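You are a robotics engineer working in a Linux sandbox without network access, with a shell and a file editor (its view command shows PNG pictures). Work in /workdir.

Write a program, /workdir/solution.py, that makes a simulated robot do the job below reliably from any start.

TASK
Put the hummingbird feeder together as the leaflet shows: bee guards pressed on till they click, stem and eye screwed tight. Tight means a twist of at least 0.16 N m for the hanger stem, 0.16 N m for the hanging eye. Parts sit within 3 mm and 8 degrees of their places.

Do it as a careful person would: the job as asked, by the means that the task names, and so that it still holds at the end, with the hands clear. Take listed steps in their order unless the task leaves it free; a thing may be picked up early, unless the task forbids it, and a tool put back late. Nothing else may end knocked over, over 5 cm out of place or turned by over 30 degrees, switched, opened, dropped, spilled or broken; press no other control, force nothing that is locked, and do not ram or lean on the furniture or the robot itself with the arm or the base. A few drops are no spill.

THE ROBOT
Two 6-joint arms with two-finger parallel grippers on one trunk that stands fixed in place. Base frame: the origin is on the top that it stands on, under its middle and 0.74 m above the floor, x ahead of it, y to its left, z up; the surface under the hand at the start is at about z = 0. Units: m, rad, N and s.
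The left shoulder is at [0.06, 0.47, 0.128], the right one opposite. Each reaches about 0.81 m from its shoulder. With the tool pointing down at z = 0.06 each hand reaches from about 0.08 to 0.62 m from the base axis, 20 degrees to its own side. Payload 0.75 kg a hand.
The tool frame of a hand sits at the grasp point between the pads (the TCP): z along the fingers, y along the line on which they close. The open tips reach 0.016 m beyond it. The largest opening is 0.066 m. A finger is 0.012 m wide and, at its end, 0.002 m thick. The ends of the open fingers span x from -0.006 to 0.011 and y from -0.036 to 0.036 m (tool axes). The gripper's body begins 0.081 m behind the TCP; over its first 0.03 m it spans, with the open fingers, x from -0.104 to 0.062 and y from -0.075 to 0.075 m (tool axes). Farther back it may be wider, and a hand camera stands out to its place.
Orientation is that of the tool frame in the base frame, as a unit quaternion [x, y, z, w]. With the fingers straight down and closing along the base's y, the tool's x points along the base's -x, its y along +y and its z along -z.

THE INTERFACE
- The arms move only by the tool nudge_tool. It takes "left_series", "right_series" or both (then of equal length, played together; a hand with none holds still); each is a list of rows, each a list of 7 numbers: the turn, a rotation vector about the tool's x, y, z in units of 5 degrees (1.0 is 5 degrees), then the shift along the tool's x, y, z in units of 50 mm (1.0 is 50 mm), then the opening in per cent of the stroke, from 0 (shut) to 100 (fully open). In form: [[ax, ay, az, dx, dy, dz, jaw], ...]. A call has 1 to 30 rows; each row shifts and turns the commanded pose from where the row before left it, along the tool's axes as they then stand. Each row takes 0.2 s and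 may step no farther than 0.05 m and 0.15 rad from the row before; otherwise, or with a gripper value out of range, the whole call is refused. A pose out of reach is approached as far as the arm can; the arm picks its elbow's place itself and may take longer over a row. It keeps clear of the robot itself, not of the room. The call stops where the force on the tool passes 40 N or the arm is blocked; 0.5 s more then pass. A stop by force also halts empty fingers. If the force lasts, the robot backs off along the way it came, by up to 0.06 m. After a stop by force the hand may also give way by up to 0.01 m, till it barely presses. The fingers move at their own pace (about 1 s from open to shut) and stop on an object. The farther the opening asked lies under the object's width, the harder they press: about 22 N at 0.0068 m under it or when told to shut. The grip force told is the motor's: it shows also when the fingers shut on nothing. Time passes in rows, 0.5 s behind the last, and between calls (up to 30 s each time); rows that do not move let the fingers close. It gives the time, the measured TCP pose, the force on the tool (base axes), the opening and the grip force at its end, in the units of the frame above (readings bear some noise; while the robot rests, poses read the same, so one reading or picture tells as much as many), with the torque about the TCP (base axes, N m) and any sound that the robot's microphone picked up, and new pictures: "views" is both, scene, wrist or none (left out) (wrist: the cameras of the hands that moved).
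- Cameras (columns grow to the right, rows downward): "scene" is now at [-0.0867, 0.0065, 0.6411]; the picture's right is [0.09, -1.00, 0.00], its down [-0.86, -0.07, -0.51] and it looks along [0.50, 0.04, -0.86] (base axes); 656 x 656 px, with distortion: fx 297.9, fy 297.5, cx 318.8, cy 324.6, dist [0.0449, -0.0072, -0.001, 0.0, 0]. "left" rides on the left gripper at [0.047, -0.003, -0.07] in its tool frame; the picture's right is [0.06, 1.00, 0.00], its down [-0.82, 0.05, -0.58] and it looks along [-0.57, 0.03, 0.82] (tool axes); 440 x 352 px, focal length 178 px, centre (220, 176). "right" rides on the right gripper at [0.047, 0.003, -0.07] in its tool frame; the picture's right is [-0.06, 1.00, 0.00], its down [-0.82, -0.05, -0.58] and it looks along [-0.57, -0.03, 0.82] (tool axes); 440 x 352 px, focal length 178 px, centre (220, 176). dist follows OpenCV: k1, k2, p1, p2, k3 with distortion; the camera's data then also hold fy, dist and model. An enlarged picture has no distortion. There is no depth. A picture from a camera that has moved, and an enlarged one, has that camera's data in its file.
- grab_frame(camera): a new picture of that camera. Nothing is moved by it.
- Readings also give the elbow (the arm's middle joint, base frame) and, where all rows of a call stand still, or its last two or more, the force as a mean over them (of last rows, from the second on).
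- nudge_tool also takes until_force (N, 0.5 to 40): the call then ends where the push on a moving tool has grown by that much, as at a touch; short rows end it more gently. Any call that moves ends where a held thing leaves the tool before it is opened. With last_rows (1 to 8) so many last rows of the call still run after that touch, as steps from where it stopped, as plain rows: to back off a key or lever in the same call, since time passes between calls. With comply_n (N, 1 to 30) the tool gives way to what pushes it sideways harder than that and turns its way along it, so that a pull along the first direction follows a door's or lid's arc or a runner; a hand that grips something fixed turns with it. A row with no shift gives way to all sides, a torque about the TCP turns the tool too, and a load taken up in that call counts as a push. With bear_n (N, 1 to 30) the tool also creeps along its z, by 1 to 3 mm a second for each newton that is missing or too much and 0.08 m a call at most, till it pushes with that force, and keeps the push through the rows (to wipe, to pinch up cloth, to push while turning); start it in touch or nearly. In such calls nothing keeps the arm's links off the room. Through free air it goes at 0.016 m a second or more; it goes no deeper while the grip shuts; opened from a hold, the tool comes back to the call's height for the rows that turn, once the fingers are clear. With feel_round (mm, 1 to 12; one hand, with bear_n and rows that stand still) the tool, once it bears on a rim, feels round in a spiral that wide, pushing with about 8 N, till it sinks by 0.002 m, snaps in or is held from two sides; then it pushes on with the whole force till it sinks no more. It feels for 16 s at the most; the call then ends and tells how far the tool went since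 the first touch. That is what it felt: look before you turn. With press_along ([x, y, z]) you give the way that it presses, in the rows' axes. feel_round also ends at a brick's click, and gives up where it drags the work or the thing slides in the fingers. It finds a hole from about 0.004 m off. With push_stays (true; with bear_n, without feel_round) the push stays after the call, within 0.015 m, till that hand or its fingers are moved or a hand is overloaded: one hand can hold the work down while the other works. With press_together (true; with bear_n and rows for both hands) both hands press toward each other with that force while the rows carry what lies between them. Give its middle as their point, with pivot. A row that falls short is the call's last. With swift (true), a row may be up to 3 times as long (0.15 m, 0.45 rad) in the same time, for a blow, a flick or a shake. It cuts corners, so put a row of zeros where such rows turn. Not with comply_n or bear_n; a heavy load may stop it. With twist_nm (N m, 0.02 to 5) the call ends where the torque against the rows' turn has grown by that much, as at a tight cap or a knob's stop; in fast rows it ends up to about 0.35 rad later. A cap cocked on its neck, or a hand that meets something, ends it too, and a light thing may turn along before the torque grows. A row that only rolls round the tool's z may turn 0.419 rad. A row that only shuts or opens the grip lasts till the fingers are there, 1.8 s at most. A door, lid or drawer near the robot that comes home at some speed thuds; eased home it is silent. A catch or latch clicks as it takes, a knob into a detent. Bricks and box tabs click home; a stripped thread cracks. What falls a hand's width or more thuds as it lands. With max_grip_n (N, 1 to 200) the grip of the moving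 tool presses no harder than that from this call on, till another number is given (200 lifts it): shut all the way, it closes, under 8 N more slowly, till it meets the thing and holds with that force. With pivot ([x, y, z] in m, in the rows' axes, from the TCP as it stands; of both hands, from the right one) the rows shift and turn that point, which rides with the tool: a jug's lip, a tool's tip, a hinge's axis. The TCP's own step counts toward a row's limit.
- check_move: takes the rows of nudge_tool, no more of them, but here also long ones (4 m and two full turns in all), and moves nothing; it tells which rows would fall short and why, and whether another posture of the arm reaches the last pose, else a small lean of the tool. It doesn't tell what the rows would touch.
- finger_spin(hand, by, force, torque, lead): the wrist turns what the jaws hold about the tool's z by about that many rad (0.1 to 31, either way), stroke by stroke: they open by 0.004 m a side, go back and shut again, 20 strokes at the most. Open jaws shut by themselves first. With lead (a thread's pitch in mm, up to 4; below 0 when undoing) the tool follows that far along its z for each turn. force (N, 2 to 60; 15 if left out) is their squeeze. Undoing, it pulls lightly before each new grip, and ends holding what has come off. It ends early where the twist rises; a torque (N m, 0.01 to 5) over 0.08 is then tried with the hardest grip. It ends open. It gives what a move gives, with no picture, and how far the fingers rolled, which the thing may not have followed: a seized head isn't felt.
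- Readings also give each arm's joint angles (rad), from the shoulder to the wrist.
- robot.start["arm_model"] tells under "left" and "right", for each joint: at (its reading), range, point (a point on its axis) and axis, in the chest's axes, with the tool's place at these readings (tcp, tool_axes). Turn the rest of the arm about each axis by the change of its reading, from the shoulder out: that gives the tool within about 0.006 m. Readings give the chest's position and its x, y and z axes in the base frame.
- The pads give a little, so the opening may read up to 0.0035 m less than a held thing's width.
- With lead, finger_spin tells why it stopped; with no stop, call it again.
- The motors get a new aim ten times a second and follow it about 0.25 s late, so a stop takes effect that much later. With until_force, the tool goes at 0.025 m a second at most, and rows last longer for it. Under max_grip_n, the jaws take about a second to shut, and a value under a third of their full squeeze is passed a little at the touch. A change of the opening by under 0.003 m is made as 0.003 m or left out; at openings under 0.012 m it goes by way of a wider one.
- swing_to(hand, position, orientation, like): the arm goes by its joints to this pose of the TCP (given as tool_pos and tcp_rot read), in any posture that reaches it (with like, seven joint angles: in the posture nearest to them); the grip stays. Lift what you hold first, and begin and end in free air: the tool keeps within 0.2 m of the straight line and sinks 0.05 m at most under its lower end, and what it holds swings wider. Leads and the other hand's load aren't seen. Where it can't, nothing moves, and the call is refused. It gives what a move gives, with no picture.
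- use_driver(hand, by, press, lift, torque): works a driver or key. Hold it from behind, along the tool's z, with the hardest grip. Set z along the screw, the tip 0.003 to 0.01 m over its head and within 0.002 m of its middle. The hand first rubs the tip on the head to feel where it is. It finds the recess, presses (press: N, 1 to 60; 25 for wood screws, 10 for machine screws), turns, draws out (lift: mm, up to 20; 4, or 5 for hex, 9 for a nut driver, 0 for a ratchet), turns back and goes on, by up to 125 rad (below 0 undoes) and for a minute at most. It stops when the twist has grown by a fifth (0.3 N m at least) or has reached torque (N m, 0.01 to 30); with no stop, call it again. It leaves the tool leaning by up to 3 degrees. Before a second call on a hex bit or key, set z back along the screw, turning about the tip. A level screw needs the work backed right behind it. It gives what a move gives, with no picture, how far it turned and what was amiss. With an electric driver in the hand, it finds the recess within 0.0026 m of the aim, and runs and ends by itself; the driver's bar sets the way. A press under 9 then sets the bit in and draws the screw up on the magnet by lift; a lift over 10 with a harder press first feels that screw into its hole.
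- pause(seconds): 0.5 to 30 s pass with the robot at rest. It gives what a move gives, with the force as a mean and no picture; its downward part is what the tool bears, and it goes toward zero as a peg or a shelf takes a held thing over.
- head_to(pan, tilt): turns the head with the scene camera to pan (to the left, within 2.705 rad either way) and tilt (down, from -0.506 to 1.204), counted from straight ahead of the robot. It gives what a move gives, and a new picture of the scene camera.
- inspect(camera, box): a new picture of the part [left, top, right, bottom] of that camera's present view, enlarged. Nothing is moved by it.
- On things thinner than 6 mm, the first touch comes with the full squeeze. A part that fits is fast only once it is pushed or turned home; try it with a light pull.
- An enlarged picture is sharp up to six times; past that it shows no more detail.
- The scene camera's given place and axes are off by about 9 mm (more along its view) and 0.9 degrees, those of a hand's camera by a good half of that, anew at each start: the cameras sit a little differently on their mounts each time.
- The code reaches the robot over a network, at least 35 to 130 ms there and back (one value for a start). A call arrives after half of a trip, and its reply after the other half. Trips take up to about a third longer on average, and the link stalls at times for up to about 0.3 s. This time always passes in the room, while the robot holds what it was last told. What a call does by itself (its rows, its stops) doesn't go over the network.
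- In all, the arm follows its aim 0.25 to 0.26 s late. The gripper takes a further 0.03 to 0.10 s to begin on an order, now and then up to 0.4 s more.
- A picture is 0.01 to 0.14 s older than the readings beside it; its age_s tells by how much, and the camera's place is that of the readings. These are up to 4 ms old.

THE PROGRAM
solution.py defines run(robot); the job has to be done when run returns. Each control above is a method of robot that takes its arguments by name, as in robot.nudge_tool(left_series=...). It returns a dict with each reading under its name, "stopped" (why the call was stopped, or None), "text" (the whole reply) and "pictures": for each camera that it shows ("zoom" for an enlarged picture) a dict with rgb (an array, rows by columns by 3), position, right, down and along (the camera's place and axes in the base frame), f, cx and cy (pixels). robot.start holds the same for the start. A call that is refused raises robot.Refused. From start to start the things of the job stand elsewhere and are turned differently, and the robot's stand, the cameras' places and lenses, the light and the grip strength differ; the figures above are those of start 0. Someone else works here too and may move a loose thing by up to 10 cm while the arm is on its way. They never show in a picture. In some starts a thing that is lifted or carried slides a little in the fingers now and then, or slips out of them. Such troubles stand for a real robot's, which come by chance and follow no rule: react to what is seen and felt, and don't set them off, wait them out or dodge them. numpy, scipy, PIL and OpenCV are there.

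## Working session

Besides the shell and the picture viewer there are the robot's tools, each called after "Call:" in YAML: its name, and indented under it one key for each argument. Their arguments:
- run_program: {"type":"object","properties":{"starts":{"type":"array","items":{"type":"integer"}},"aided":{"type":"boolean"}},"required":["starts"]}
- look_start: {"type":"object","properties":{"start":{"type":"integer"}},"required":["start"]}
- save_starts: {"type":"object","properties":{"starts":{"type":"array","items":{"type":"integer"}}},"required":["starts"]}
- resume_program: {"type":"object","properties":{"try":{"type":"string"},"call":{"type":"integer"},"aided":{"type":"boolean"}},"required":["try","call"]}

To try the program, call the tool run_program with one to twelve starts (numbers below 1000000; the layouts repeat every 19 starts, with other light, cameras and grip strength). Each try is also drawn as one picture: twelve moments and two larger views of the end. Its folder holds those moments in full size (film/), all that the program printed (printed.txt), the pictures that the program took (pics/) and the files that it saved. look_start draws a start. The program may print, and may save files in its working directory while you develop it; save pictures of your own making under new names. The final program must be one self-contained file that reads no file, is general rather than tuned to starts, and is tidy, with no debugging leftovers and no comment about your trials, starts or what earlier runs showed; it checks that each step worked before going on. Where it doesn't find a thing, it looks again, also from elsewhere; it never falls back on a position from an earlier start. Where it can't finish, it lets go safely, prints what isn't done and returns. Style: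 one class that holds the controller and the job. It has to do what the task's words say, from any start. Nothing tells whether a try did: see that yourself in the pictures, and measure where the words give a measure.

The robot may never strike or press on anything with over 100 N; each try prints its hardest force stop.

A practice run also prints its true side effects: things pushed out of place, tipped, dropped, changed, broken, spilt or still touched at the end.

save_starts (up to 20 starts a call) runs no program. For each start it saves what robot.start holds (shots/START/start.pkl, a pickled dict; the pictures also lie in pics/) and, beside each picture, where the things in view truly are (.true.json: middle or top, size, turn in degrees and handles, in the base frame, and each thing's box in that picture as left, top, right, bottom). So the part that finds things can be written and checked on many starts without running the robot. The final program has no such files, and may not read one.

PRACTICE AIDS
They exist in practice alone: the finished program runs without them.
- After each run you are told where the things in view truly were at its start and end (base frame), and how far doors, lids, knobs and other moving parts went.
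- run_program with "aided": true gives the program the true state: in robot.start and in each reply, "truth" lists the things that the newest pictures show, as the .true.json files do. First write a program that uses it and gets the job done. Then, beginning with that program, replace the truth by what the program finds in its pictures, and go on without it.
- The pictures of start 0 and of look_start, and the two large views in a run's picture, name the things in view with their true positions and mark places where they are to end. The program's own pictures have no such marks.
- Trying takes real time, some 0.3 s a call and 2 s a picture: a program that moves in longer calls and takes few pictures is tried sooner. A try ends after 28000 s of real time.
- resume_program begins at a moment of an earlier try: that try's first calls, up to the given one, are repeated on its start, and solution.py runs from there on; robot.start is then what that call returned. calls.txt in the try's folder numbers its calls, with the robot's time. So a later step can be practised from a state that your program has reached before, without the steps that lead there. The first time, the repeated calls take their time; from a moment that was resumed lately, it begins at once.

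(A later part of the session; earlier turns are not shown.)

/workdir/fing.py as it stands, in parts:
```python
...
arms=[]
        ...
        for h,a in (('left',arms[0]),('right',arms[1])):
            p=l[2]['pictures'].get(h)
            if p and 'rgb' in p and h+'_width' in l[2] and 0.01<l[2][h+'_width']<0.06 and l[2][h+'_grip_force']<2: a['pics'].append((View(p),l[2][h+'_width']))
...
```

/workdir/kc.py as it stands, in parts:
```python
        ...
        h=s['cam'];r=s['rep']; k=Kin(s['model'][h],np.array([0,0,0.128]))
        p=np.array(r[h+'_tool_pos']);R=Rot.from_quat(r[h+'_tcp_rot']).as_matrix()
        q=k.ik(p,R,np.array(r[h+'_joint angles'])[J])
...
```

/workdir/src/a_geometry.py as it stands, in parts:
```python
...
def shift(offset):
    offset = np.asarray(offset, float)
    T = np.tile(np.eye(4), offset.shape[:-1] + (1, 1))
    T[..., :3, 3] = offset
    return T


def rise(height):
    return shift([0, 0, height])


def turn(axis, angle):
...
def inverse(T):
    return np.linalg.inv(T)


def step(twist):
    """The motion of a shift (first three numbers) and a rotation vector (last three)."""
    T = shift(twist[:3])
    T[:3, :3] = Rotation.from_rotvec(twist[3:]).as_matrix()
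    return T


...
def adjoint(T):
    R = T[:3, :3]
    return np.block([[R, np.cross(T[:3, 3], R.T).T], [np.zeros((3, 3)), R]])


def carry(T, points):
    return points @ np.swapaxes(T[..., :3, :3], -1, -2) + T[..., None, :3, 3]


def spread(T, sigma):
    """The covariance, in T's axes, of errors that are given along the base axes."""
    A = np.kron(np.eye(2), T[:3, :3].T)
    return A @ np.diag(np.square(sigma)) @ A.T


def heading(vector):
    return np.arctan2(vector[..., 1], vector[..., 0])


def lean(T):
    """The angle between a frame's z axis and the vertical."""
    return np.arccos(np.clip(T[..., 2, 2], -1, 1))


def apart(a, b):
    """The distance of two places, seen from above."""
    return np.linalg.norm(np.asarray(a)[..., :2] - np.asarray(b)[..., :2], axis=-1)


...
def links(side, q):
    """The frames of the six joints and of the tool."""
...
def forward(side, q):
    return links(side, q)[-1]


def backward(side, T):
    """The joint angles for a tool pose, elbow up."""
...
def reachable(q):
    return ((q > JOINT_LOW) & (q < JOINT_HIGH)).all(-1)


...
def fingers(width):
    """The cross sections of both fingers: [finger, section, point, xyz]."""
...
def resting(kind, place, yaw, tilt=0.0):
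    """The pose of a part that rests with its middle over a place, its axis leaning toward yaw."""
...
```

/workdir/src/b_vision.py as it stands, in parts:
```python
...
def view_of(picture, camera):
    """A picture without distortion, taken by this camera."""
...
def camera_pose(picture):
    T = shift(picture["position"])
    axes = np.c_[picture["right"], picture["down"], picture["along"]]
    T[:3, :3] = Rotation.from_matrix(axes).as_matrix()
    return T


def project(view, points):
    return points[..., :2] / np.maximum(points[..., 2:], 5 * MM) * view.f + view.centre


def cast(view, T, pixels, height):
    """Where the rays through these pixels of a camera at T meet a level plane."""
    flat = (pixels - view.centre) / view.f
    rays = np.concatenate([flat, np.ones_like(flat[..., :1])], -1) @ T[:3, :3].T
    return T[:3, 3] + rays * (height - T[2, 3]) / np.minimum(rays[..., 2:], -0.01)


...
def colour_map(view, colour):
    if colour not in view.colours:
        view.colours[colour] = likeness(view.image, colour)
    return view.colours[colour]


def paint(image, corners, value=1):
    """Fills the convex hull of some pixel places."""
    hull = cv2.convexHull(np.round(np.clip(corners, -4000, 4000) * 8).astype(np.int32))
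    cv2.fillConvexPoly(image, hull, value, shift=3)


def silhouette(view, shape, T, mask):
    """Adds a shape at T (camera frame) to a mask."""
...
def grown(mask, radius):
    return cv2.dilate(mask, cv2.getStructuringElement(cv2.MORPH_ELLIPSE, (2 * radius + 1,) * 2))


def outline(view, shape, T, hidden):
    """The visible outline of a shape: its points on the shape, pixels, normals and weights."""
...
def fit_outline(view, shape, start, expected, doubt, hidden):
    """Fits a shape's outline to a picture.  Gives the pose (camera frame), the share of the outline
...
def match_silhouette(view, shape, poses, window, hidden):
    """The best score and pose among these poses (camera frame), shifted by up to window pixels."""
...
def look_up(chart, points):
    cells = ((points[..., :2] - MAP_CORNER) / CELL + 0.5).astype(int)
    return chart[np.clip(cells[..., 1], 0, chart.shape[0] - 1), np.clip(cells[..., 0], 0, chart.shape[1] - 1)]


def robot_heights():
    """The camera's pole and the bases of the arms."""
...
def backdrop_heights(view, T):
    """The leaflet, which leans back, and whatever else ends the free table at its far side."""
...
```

```bash
cd /workdir/src && cat > c_class.py <<'E'


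# ---------------------------------------------------------------- the controller and the job

SLACK = np.r_[[0.25 * MM] * 3, [0.1 * DEG] * 3]  # what the model of an arm leaves unexplained
FIT_ERROR = np.r_[[0.08 * MM] * 3, [0.15 * DEG] * 3]  # what no fit of an outline gets below
COVER_SEAT = 29 * MM
WORK_ROOM = 0.13


class Feeder:
    """Finds the parts, drives both arms and builds the feeder."""

    def __init__(self, robot):
        self.robot = robot
        self.P = np.zeros((0, 0))
        self.head = self.node(None, np.eye(4), np.zeros(6))
        self.scene = self.camera("scene", self.head, np.eye(4), 10 * MM, 0.9 * DEG)
        self.arms = [self.new_arm(side) for side in SHOULDERS]
        self.parts = [self.node(None, np.eye(4), np.zeros(6), kind=kind, shape=SHAPES[kind],
                                known=False, fitted=False)
                      for kind, spec in KINDS.items() for _ in range(spec.count)]
        self.dish, self.cover = self.parts[:2]
        self.fixed_heights = robot_heights()
        self.work_place = None

    # ------------------------------------------------------------ the filter

    def allot(self, sigma):
        """Adds unknowns with these standard deviations to the filter."""
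        size = len(self.P)
        self.P = np.pad(self.P, (0, len(sigma)))
        self.P[size:, size:] = np.diag(np.square(sigma))
        return slice(size, len(self.P))

    def node(self, parent, T, sigma, **more):
        """A frame whose pose on its parent is estimated."""
        return Record(parent=parent, T=T, columns=self.allot(sigma), side=None, **more)

    def camera(self, name, parent, T, off_place, off_axes):
        picture = self.robot.start["pictures"][name]
        lens = view_of(picture, None)
        return self.node(parent, T, [off_place] * 3 + [off_axes] * 3, name=name,
                         f=lens.f, centre=lens.centre, size=lens.size)

    def new_arm(self, side):
        read = self.read_tool(side, self.robot.start)
        q = backward(side, read)
        arm = Record(side=side, q=q, aim=q, lag={1: SAG + FRICTION, -1: SAG - FRICTION},
                     bias=np.zeros(6), base=np.zeros(3), jaw=100.0, parked=False,
                     width=self.robot.start[side + "_width"],
                     columns=self.allot([0.012] * 3 + [0.05] * 3 + [0.012, 0.008, 0.006]))
        arm.tool = self.node(arm, np.eye(4), SLACK)
        mount = inverse(read) @ camera_pose(self.robot.start["pictures"][side])
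        arm.camera = self.camera(side, arm.tool, mount, 5 * MM, 0.5 * DEG)
        return arm

    def pose(self, node):
        if node is None:
            return np.eye(4)
        if node.side:
            return shift(node.base) @ forward(node.side, node.q + node.bias)
        return self.pose(node.parent) @ node.T

    def place(self, part):
        return carry(self.pose(part), part.shape.middle[None])[0]

    def sensitivity(self, node):
        """How each unknown moves a frame, as twists in the base frame."""
        if node is not None and not node.side:
            G = self.sensitivity(node.parent)
            G[:, node.columns] += adjoint(self.pose(node))
            return G
        G = np.zeros((6, len(self.P)))
        if node is not None:
            frames = links(node.side, node.q + node.bias)
            joints = [adjoint(shift(node.base) @ T)[:, 3 + axis] for T, axis in zip(frames, JOINT_AXES)]
            G[:, node.columns] = np.c_[np.transpose(joints), np.eye(6, 3)]
        return G

    def relation(self, node, other):
        """A frame's pose as seen from another, and how each unknown changes it."""
        T = self.pose(node)
        return (inverse(self.pose(other)) @ T,
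                adjoint(inverse(T)) @ (self.sensitivity(node) - self.sensitivity(other)))

    def absorb(self, J, H, pull, floor):
        """Takes in a measurement of the twist J x, unless it is too surprising."""
        soften = np.linalg.inv(np.eye(6) + H @ np.diag(floor ** 2))
        H, pull, cross = soften @ H, soften @ pull, self.P @ J.T
        blend = np.linalg.inv(np.eye(6) + H @ J @ cross)
        change = cross @ blend @ pull
        if (blend @ pull) @ (J @ change) > 36:
            return False
        self.P -= cross @ blend @ H @ cross.T
        self.P = (self.P + self.P.T) / 2 + np.diag((0.01 * change) ** 2)
        for arm in self.arms:
            arm.bias, arm.base = arm.bias + change[arm.columns][:6], arm.base + change[arm.columns][6:]
        for node in self.nodes():
            node.T = node.T @ step(change[node.columns])
        return True

    def nodes(self):
        return [self.scene] + [n for arm in self.arms for n in (arm.tool, arm.camera)] + self.parts

    def loosen(self, node, sigma):
        """Allows for a shift and turn of about this size, along the base axes."""
        self.P[node.columns, node.columns] += spread(self.pose(node), sigma)

    def assume(self, part, parent, T, sigma):
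        """Forgets what was known of a part and puts it at T on a parent."""
        part.parent, part.T, part.known = parent, T, True
        self.P[part.columns], self.P[:, part.columns] = 0, 0
        self.loosen(part, sigma)

    def attach(self, part, parent):
        """From now on the part moves with this parent."""
        A = np.eye(len(self.P))
        part.T, A[part.columns] = self.relation(part, parent)
        part.parent, self.P = parent, A @ self.P @ A.T

    # ------------------------------------------------------------ looking

    def picture(self, camera, middle=None, extent=0.0):
        """A picture, or an enlarged one of this many pixels round a pixel."""
        if middle is None:
            return view_of(self.robot.grab_frame(camera=camera.name)["pictures"][camera.name], camera)
        half = camera.size / 2 * np.clip(extent / camera.size[1], 1 / 6, 1)
        middle = np.clip(middle, half, camera.size - half)
        box = [int(edge) for edge in np.r_[middle - half, middle + half]]
        return view_of(self.robot.inspect(camera=camera.name, box=box)["pictures"]["zoom"], camera)

    def close_up(self, camera, *parts, margin=12 * MM):
        """An enlarged picture that just holds these parts."""
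        points = np.concatenate([carry(self.relation(part, camera)[0], part.shape.points) for part in parts])
        pixels = project(camera, points)
        low, high = pixels.min(0), pixels.max(0)
        extent = (high - low).max() + 2 * margin * camera.f / points[:, 2].mean()
        return self.picture(camera, (low + high) / 2, extent)

    def hidden(self, view, part):
        """The pixels in which fingers or higher parts may hide a part."""
        mask = np.zeros(view.size[::-1], np.uint8)
        to_camera, level = inverse(self.pose(view.camera)), self.place(part)[2]
        for other in self.parts:
            if other.known and other is not part and self.place(other)[2] > level:
                silhouette(view, other.shape, to_camera @ self.pose(other), mask)
        for arm in self.arms:
            for finger in fingers(arm.width):
                points = carry(to_camera @ self.pose(arm.tool), finger.reshape(-1, 3)).reshape(finger.shape)
                for pair in zip(points, points[1:]):
                    if np.min(pair, (0, 1))[2] > 5 * MM:
                        paint(mask, project(view, np.concatenate(pair)))
        return grown(mask, int(2 + 0.5 * MM * view.f / self.relation(part, view.camera)[0][2, 3].clip(0.07)))

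    def observe(self, view, part, window=None, variants=(np.eye(4),)):
        """Looks for a part where it is expected.  True: found, and the filter has learnt from it;
        False: it isn't there; None: the picture doesn't show enough of that place."""
        expected, J = self.relation(part, view.camera)
        middle = carry(expected, part.shape.middle[None])[0]
        if middle[2] < 0.03:
            return None
        hidden = self.hidden(view, part)
        if len(outline(view, part.shape, expected, hidden)[0]) < 14:
            return None
        scale = view.f / middle[2]
        floor = FIT_ERROR + np.r_[[0.1 / scale] * 3, [0.1 / scale / part.shape.radius] * 3]
        doubt = J @ self.P @ J.T + np.diag(floor ** 2)
        if window is None:
            across = (expected[:3, :3] @ adjoint(shift(-part.shape.middle))[:3])
            across = np.c_[np.eye(2), -middle[:2] / middle[2]] @ across
            window = 3.2 * np.sqrt(np.linalg.eigvalsh(across @ doubt @ across.T)[-1])
        start = expected
        if window * scale > 2 + 0.5 * MM * scale or len(variants) > 1:
            start = match_silhouette(view, part.shape, expected @ np.array(variants), window * scale, hidden)[1]
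        fit = fit_outline(view, part.shape, start, expected, doubt, hidden)
        return bool(fit and fit.share > 0.5 and self.absorb(J, fit.H, fit.pull, floor))

    def in_sight(self, camera, poses, places):
        """Which places a hand camera at these poses shows clear of the open fingers."""
        points = carry(inverse(poses), places)
        u, v = np.moveaxis(project(camera, points) / camera.size, -1, 0)
        return ((points[..., 2] > 0.06) & (points[..., 2] < 0.35) & (abs(u - 0.5) < 0.45) & (v > 0.06)
                & ((v < 0.38) | (abs(u - 0.5) < 0.11) & (v < 0.8)))

    def loose_parts(self):
        return [part for part in self.parts if part.known and part.parent is None]

    def look_around(self, arm):
        """Corrects the arm's model by the parts that its camera shows, the loneliest part first."""
        parts = self.loose_parts()
        places = np.array([self.place(part) for part in parts])
        seen = self.in_sight(arm.camera, self.pose(arm.camera), places)

        def loneliness(k):
            return min([apart(places[k], places[j]) for j, other in enumerate(parts)
                        if j != k and other.shape.colour == parts[k].shape.colour] + [1])

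        order = [parts[k] for k in sorted(np.flatnonzero(seen), key=loneliness, reverse=True)]
        view = self.picture(arm.camera)
        before = self.P.copy(), arm.bias, arm.base, [node.T for node in self.nodes()]
        for first in range(min(3, len(order))):
            results = [self.observe(view, part) for part in order[first:] + order[:first]]
            if results.count(True) >= 2 * results.count(False):
                return
            self.P, arm.bias, arm.base = before[0].copy(), before[1], before[2]
            for node, T in zip(self.nodes(), before[3]):
                node.T = T

    def calibrate(self, arm):
        """Shows the hand camera a few groups of parts, each time with another turn of the wrist."""
        self.take_turn(arm)
        chart = self.chart()
        spots = MAP_PLACES[::16, ::16].reshape(-1, 2)
        spots = spots[(abs(apart(spots, SHOULDERS[arm.side]) - 0.38) < 0.12) & (spots[:, 0] > 0.15)]
        bearings = heading(spots - SHOULDERS[arm.side][:2])
        for yaw, tilt in ((0, 0), (70, -20), (140, 0), (-60, 20), (-130, -15)):
            poses = (shift(np.c_[spots, np.full(len(spots), 0.14)]) @ turn(Z, bearings + yaw * DEG)
                     @ DOWN @ turn(Y, tilt * DEG))
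            parts = self.loose_parts()
            seen = self.in_sight(arm.camera, poses @ arm.camera.T, np.array([self.place(p) for p in parts]))
            cost = 3 * apart(spots, self.pose(arm.tool)[:3, 3]) - 2 * np.sqrt(seen.sum(1))
            best = self.cheapest(arm, poses, cost, STROKE, chart, roomy=True)
            if best is not None and self.travel(arm, poses[best], chart):
                self.look_around(arm)

    # ------------------------------------------------------------ finding the parts

    def turn_head(self, pan, tilt):
        picture = self.robot.head_to(pan=pan, tilt=tilt)["pictures"]["scene"]
        self.head.T = camera_pose(picture)
        return view_of(picture, self.scene)

    def strange_blobs(self, view, colour):
        """The blobs of a colour over the free table that no known part accounts for."""
        T = self.pose(self.scene)
        explained = np.zeros(view.size[::-1], np.uint8)
        for part in self.parts:
            if part.known and part.shape.colour in (colour, "warm"):
                shape = SHAPES["bowl"] if colour == "white" and part is self.dish else part.shape
                silhouette(view, shape, inverse(T) @ self.pose(part), explained)
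        scale = view.f / T[2, 3]
        mask = (colour_map(view, colour) > 0.5) & (grown(explained, int(1 + 2 * MM * scale)) == 0)
        _, _, stats, middles = cv2.connectedComponentsWithStats(grown(mask.astype(np.uint8), int(1.5 * MM * scale)))
        for (left, top, wide, high, area), middle in zip(stats[1:], middles[1:]):
            place = cast(view, T, middle, 0.01)
            if (area > 15 * (MM * scale) ** 2 and look_up(self.fixed_heights, place) == 0
                    and -0.07 < place[0] < 0.8 and abs(place[1]) < 0.65):
                whole = min(left, top) > 0 and (np.array([left + wide, top + high]) < view.size).all()
                yield middle, max(wide, high) * (inverse(T) @ np.r_[place, 1])[2] / view.f, whole

    def identify(self, view, colour, middle, extent):
        """Takes a blob for the missing part whose silhouette fits it best, if one does."""
        T, choices = self.pose(self.scene), []
        nothing = np.zeros(view.size[::-1], np.uint8)
        for kind, spec in KINDS.items():
            shape = SHAPES[kind]
            if shape.colour.replace("warm", "red") != colour or not 0.7 < extent / shape.radius < 3.6:
                continue
            place = cast(view, T, middle, 0.01) * [1, 1, 0]
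            poses = []
            for tilt in spec.leans:
                period = 360 if tilt else spec.period
                yaws = np.arange(0, period or 1, 4 if kind == "cover" else 12) * DEG
                poses.append(resting(kind, place, yaws, tilt * DEG))
            poses = np.concatenate(poses)
            window = (4 * MM + min(0.5 * shape.radius, 0.02)) * view.f / np.linalg.norm(T[:3, 3] - place)
            score, pose = match_silhouette(view, shape, inverse(T) @ poses, window, nothing)
            pose = T @ pose
            best = poses[np.abs(poses[:, :3, :3] - pose[:3, :3]).sum((1, 2)).argmin()]
            pixel = project(view, carry(inverse(T), pose[None, :3, 3]))[0]
            choices.append((score, kind, shift(cast(view, T, pixel, best[2, 3]) - best[:3, 3]) @ best))
        if choices:
            score, kind, pose = max(choices, key=lambda choice: choice[0])
            part = next((p for p in self.parts if p.kind == kind and not p.known), None)
            if part and score > 0.5:
                self.assume(part, None, pose, self.on_table(part, pose, 0.1, 10 * DEG))
                part.known = bool(self.observe(view, part, window=0))

    def on_table(self, part, T, slide, twist):
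        """The errors of a part that rests on the table."""
        return [slide, slide, 0.1 * MM, 0, 0, twist if KINDS[part.kind].period or lean(T) > 0.3 else 0]

    def survey(self):
        """Looks over the table, with the arms out of the way, until all parts are known."""
        for arm in self.arms:
            self.park(arm)
        for pan, tilt in ((0, 1.05), (0.35, 0.9), (-0.35, 0.9)):
            view = self.turn_head(pan, tilt)
            if self.work_place is None and not pan:
                self.fixed_heights = np.maximum(robot_heights(), backdrop_heights(view, self.pose(self.scene)))
            for part in self.loose_parts():
                mask = silhouette(view, part.shape, self.relation(part, self.scene)[0], np.zeros(view.size[::-1], np.uint8))
                part.known = mask.any() and colour_map(view, part.shape.colour)[mask > 0].mean() > 0.25
            for colour in ("red", "gold", "white"):
                done = []
                while not all(part.known for part in self.parts):
                    todo = [middle for middle, _, _ in self.strange_blobs(view, colour)
                            if all(apart(middle, other) > 20 for other in done)]
                    if not todo:
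                        break
                    done.append(todo[0])
                    near = self.picture(self.scene, todo[0], 165)
                    for shade in ("red", "gold", "white"):
                        for middle, extent, whole in self.strange_blobs(near, shade):
                            if whole:
                                self.identify(near, shade, middle, extent)
            if all(part.known for part in self.parts):
                return

    # ------------------------------------------------------------ moving

    @staticmethod
    def read_tool(side, reply):
        T = shift(reply[side + "_tool_pos"])
        T[:3, :3] = Rotation.from_quat(reply[side + "_tcp_rot"]).as_matrix()
        return T

    def take_readings(self, reply):
        for arm in self.arms:
            q = backward(arm.side, self.read_tool(arm.side, reply))
            keep, columns = np.exp(-abs(q - arm.q).max() / 0.3), arm.tool.columns
            arm.tool.T = step(keep * gap(np.eye(4), arm.tool.T))
            self.P[columns] *= keep
            self.P[:, columns] *= keep
            self.P[columns, columns] += (1 - keep ** 2) * np.diag(SLACK ** 2)
            arm.q, arm.width = q, reply[arm.side + "_width"]
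        return reply

    def joints(self, arm, T):
        """The joint readings at which the tool truly stands at T."""
        return backward(arm.side, shift(-arm.base) @ T @ inverse(arm.tool.T)) - arm.bias

    def rows(self, arm, aims):
        poses = forward(arm.side, np.vstack([arm.aim, aims]))
        steps = gap(poses[:-1], poses[1:])
        return np.c_[steps[:, 3:] / (5 * DEG), steps[:, :3] / 0.05, np.full(len(steps), arm.jaw)].tolist()

    def send(self, arm, aims, **options):
        """Commands these joint angles, one row each."""
        for first in range(0, len(aims), 30):
            series = {arm.side + "_series": self.rows(arm, aims[first:first + 30])}
            reply = self.take_readings(self.robot.nudge_tool(**series, **options))
            arm.aim = aims[first:first + 30][-1]
            if reply["stopped"]:
                arm.aim = arm.q
                break
        return reply

    def drive(self, arm, path, pace=1.0, free=True, **options):
        """Follows a path of joint readings, aiming each joint past its goal by what its friction
        takes.  In free air, what is left over tells how much that is."""
        begin = arm.q
        path = np.vstack([begin, path])
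        poses = forward(arm.side, path)
        steps = gap(poses[:-1], poses[1:])
        length = np.maximum(np.linalg.norm(steps[:, :3], axis=1) / 0.038, np.linalg.norm(steps[:, 3:], axis=1) / 0.115)
        length = np.r_[0, np.cumsum(length + 1e-9)] / pace
        speeds = [0.3]
        while sum(speeds) < length[-1]:
            ramp = 0.3 + 0.35 * np.arange(len(speeds) + 1)
            speeds = np.minimum(np.minimum(ramp, ramp[::-1]), 1)
        times = np.cumsum(speeds) / sum(speeds) * length[-1]
        goals = np.transpose([np.interp(times, length, column) for column in path.T])
        aims, aim, reached, sense = [], arm.aim, begin, np.zeros(6)
        for goal in goals:
            moves = abs(goal - reached) > np.array([0.3, 0.3, 0.3, 0.8, 0.8, 3]) * 0.001
            sense = np.where(moves, np.sign(goal - reached), sense)
            aim = np.where(moves, goal + np.where(sense > 0, arm.lag[1], arm.lag[-1]), aim)
            reached = np.where(moves, goal, reached)
            aims.append(aim)
        reply = self.send(arm, aims, **options)
        if free and not reply["stopped"]:
            short = np.clip(reached - arm.q, -0.01, 0.01)
            for way, lag in arm.lag.items():
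                lag += short * (sense == way)
        return reply

    def glide(self, arm, T, **options):
        """Moves the tool to T in a straight line."""
        here = self.pose(arm.tool)
        twist = gap(here, T)
        return self.drive(arm, self.joints(arm, np.array([here @ step(twist * k / 6) for k in range(1, 7)])), **options)

    def settle(self, arm, T, sideways, upward=1.0 * MM):
        """Moves the tool to T and corrects until it reads within these distances of it."""
        for _ in range(6):
            off = self.pose(arm.tool)[:3, 3] - T[:3, 3]
            if np.hypot(*off[:2]) < sideways and abs(off[2]) < upward:
                return True
            if self.glide(arm, T, pace=0.6)["stopped"]:
                break
        return False

    def set_jaw(self, arm, opening, **options):
        arm.jaw = float(np.clip(100 * opening / STROKE, 0, 100))
        return self.send(arm, [arm.aim], **options)

    def load(self, arm):
        return next((part for part in self.parts if part.known and part.parent is arm.tool), None)

    def chart(self, *ignored):
        """The heights of all that stands on the table, with three sizes of margin."""
        pieces = []
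        for part in self.parts:
            if part.known and not any(part is other for other in ignored + tuple(map(self.load, self.arms))):
                for shape in (part.shape, SHAPES["bowl"]) if part is self.dish else (part.shape,):
                    points = carry(self.pose(part), shape.points)
                    pieces += [points[piece] for piece in shape.pieces]
        heights = np.zeros_like(self.fixed_heights)
        for piece in sorted(pieces, key=lambda points: points[:, 2].max()):
            paint(heights, (piece[:, :2] - MAP_CORNER) / CELL, float(piece[:, 2].max()))
        heights = np.maximum(heights, self.fixed_heights)
        return Record(tight=grown(heights, 1) + 0.5 * MM, wide=grown(heights, 4) + 6 * MM,
                      roomy=grown(heights, 8) + 14 * MM)

    def is_clear(self, arm, q, opening, chart, roomy=False):
        """Whether the arm touches nothing at these joint readings; roomy: with room for travel."""
        frames = shift(arm.base) @ np.array(links(arm.side, q + arm.bias))
        tips, held = fingers(opening).reshape(-1, 3), self.load(arm)
        if held and roomy:
            tips = np.r_[tips, carry(held.T, (SHAPES["bowl"] if held is self.dish else held.shape).points[::5])]
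        clear = reachable(q)
        for T, points, heights in ((frames[-1], tips, chart.roomy if roomy else chart.tight),
                                   (frames[-1], GRIPPER_BODY, chart.wide), (frames[2], FOREARM_BODY, chart.wide)):
            points = carry(T, points)
            clear &= (points[..., 2] > look_up(heights, points)).all(-1)
        return clear

    def cheapest(self, arm, poses, cost, opening, chart, roomy=False, lift=0.0):
        """The cheapest of these tool poses that the arm can take, and leave by lifting."""
        q = self.joints(arm, np.array([poses, rise(lift / 2) @ poses, rise(lift) @ poses]))
        order = np.flatnonzero(reachable(q).all(0) & np.isfinite(cost))
        order = order[np.argsort(cost[order], kind="stable")]
        for first in range(0, len(order), 24):
            batch = order[first:first + 24]
            clear = self.is_clear(arm, q[:, batch], opening, chart, roomy).all(0)
            if clear.any():
                return batch[clear.argmax()]
        return None

    def effort(self, arm, poses):
        """About how many seconds the arm needs to get to these tool poses."""
        return abs((self.joints(arm, poses) - arm.q) * [2.5, 2.5, 2, 1.7, 1.7, 1.7]).max(-1)

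    def travel(self, arm, T, chart):
        """Goes to a tool pose by the joints, over and round what is in the way."""
        here, shoulder = self.pose(arm.tool), np.array(SHOULDERS[arm.side])

        def detours(pose):
            inward = np.r_[shoulder[:2] - pose[:2, 3], 0] / apart(shoulder, pose[:3, 3])
            offsets = [inward * pull + [ahead, 0, up] for up in (0, 0.03, 0.06, 0.1, 0.15)
                       for pull, ahead in ((0, 0), (0.06, 0), (0.14, 0), (0, 0.1), (0, -0.08))]
            return self.joints(arm, shift(offsets) @ pose)

        def between(a, b):
            return np.linspace(a, b, int(abs((b - a) * [1, 1, 1, 0.5, 0.5, 0.3]).max() / 0.025) + 2)

        def is_free(a, b):
            path = between(a, b)
            away = np.minimum(*(np.linalg.norm(forward(arm.side, path)[:, :3, 3] - forward(arm.side, end)[:3, 3], axis=1)
                                for end in (arm.q, goal)))
            opening = max(arm.width, STROKE * arm.jaw / 100)
            return (self.is_clear(arm, path[away > 0.015], opening, chart, True).all()
                    and self.is_clear(arm, path[away > 0.004], opening, chart).all())

        goal = self.joints(arm, T)
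        outs = [q for q in detours(here) if is_free(arm.q, q)]
        ins = [q for q in detours(T) if is_free(q, goal)]
        ways = sorted(((a, b) for a in outs for b in ins), key=lambda way: np.linalg.norm(
            np.diff([arm.q, *way, goal], axis=0), axis=1).sum())
        for a, b in ways:
            if is_free(a, b):
                arm.parked = False
                path = np.vstack([between(arm.q, a), between(a, b), between(b, goal)])
                return not self.drive(arm, path, pace=0.8 if self.load(arm) else 1.0)["stopped"]
        return False

    def park(self, arm):
        """Brings an arm out of the other's way and out of the scene camera's view."""
        if not arm.parked:
            home = shift([0.26, SHOULDERS[arm.side][1], 0.25]) @ DOWN
            arm.parked = self.travel(arm, home, self.chart())

    def take_turn(self, arm):
        for other in self.arms:
            if other is not arm:
                self.park(other)
E
cat > d_job.py <<'E'


def run(robot):
    Feeder(robot).build()
E
cd /workdir && cat > mk.sh <<'E'
#!/bin/sh
cd /workdir && cat src/a_*.py src/b_*.py src/c_*.py src/d_*.py > feeder.py && python3 -c "import feeder"
E
chmod +x mk.sh && ./mk.sh && cat > t1.py <<'E'
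import pickle,time,numpy as np
from feeder import *
from PIL import Image
np.set_printoptions(precision=4,suppress=True,linewidth=170)
L=pickle.load(open('runs/006_start12/log.pkl','rb'))
for l in L[:40:6]:
    if 'left_tool_pos' in l[2]:
        for s in SHOULDERS:
            T=Feeder.read_tool(s,l[2]); q=backward(s,T); print(s,q-np.array(l[2][s+'_joint angles'])[[0,1,3,4,5,6]]*([-1,1,1,-1,1,-1] if s=='left' else 1),abs(forward(s,q)-T).max())
print(len(GRIPPER_BODY),len(FOREARM_BODY),fingers(0.02).shape)
f=Feeder(Record(start=L[0][2]))
sts,objs,D=pickle.load(open('ba.pkl','rb'))
ims=[]
for l in L:
    p=l[2]['pictures'].get('right')
    if p and 'right_width' in l[2] and len(ims)<6:
        f.take_readings(l[2]); v=view_of(p,f.arms[1].camera); f.parts[0].T=f.pose(f.arms[1].tool)
        m=f.hidden(v,f.parts[0]); im=p['rgb'].copy(); im[cv2.morphologyEx(m,cv2.MORPH_GRADIENT,np.ones((2,2),np.uint8))>0]=(255,0,0); ims.append(im)
Image.fromarray(np.vstack([np.hstack(ims[:3]),np.hstack(ims[3:])])).save('v/a.png')
E
python3 t1.py; python3 kc.py | head -0; python3 fing.py | head -6
```

```text
left [ 0.     -0.0015  0.002   0.0001 -0.0009 -0.002 ] 3.3306690738754696e-16
right [ 0.0005 -0.0019  0.0027  0.0007 -0.0012  0.0021] 1.1102230246251565e-16
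left [ 0.0003 -0.0011  0.0002  0.0001  0.0005 -0.0017] 3.3306690738754696e-16
right [ 0.0005 -0.0001  0.0017  0.0002  0.0004  0.0003] 6.661338147750939e-16
left [ 0.0003 -0.0011  0.0002  0.0001  0.0005 -0.0017] 3.3306690738754696e-16
right [-0.0002 -0.0012  0.0015 -0.0006 -0.0005  0.0016] 2.220446049250313e-16
left [ 0.0003 -0.0014  0.0006  0.0001  0.0004 -0.0017] 3.3306690738754696e-16
right [ 0.     -0.002   0.004   0.0014 -0.002   0.0001] 1.6132928326584306e-16
428 128 (2, 12, 10, 3)
('007_start12', 'left') nominal [ 47.27  -2.8  -69.92] [-28.07 -26.44  83.65] true [ 47.82   2.03 -70.34] sd [0.22 0.37 0.46] [0.3 0.5 2.2 1.1 0.9 1.8 0.4 2.9 2.  2.6 3.  0.9 0.8 1.3 2.9]
('007_start12', 'right') nominal [ 47.3    2.79 -70.07] [-26.89 -28.52  90.22] true [ 44.99   5.38 -74.34] sd [0.25 0.36 0.55] [4.1 2.5 0.9 3.1 2.  2.3 0.9 0.6 2.  4.  2.1 1.4 4.3 1.9 1.4 0.9 0.9 3.  1.7 1.5 3.2 2.4]
('007_start7', 'left') nominal [ 47.14  -2.87 -69.91] [-28.01 -26.44  83.67] true [ 48.13  -6.95 -69.98] sd [0.37 0.51 0.97] [0.7 1.2 1.2 0.5 0.8 0.8 3.5 0.7 1.2 0.8 0.4]
('007_start7', 'right') nominal [ 47.11   2.9  -70.05] [-26.86 -28.5   90.23] true [ 53.5   -0.28 -73.43] sd [0.27 0.37 0.44] [0.6 0.4 0.4 1.5 0.5 0.5 0.8 2.1 0.3 0.6 0.4 1.5 0.2 0.4 0.3 1.4 0.4 0.6 0.4 1.3 0.3 0.4]
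('007_start10', 'left') nominal [ 47.37  -3.04 -69.9 ] [-28.08 -26.49  83.68] true [ 50.71  -1.46 -71.33] sd [0.24 0.4  0.53] [0.6 0.5 0.9 0.7 0.7 0.5 0.4 0.6 0.6 0.6 0.7 0.4 0.6 0.4]
('007_start10', 'right') nominal [ 47.25   2.67 -70.13] [-26.86 -28.56  90.27] true [ 51.41  -5.17 -80.4 ] sd [0.41 0.57 0.95] [0.9 0.6 0.5 0.7 0.6 0.3 0.4 0.3 1.1 0.5 0.3 1.1]Exception ignored on flushing sys.stdout:
BrokenPipeError: [Errno 32] Broken pipe
```

View /workdir/v/a.png

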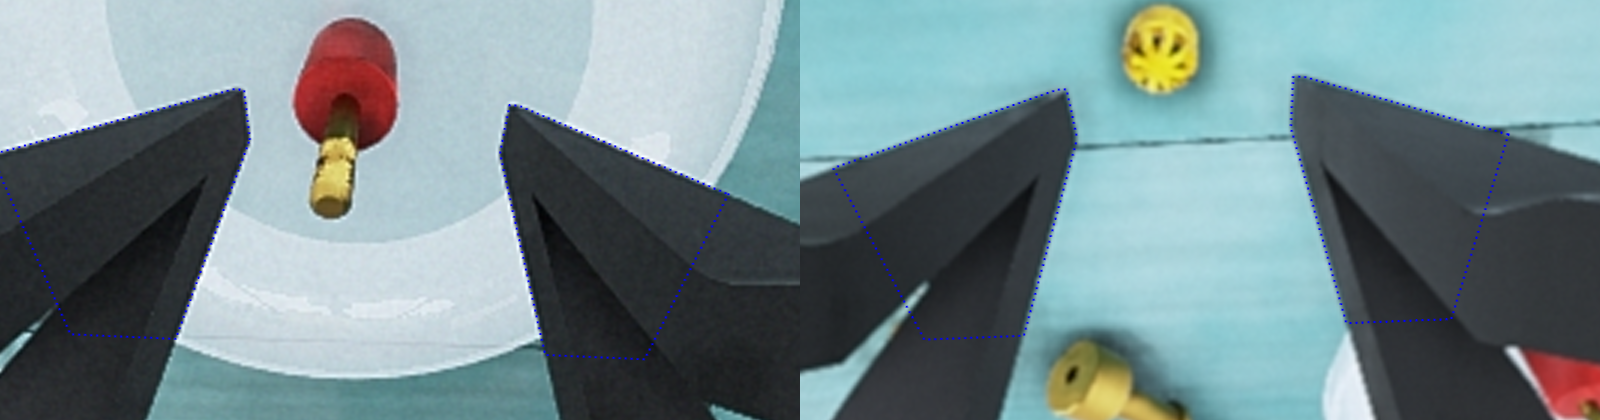

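```bash
cd /workdir && python3 t1.py >/dev/null
```

```text
(no output)
```

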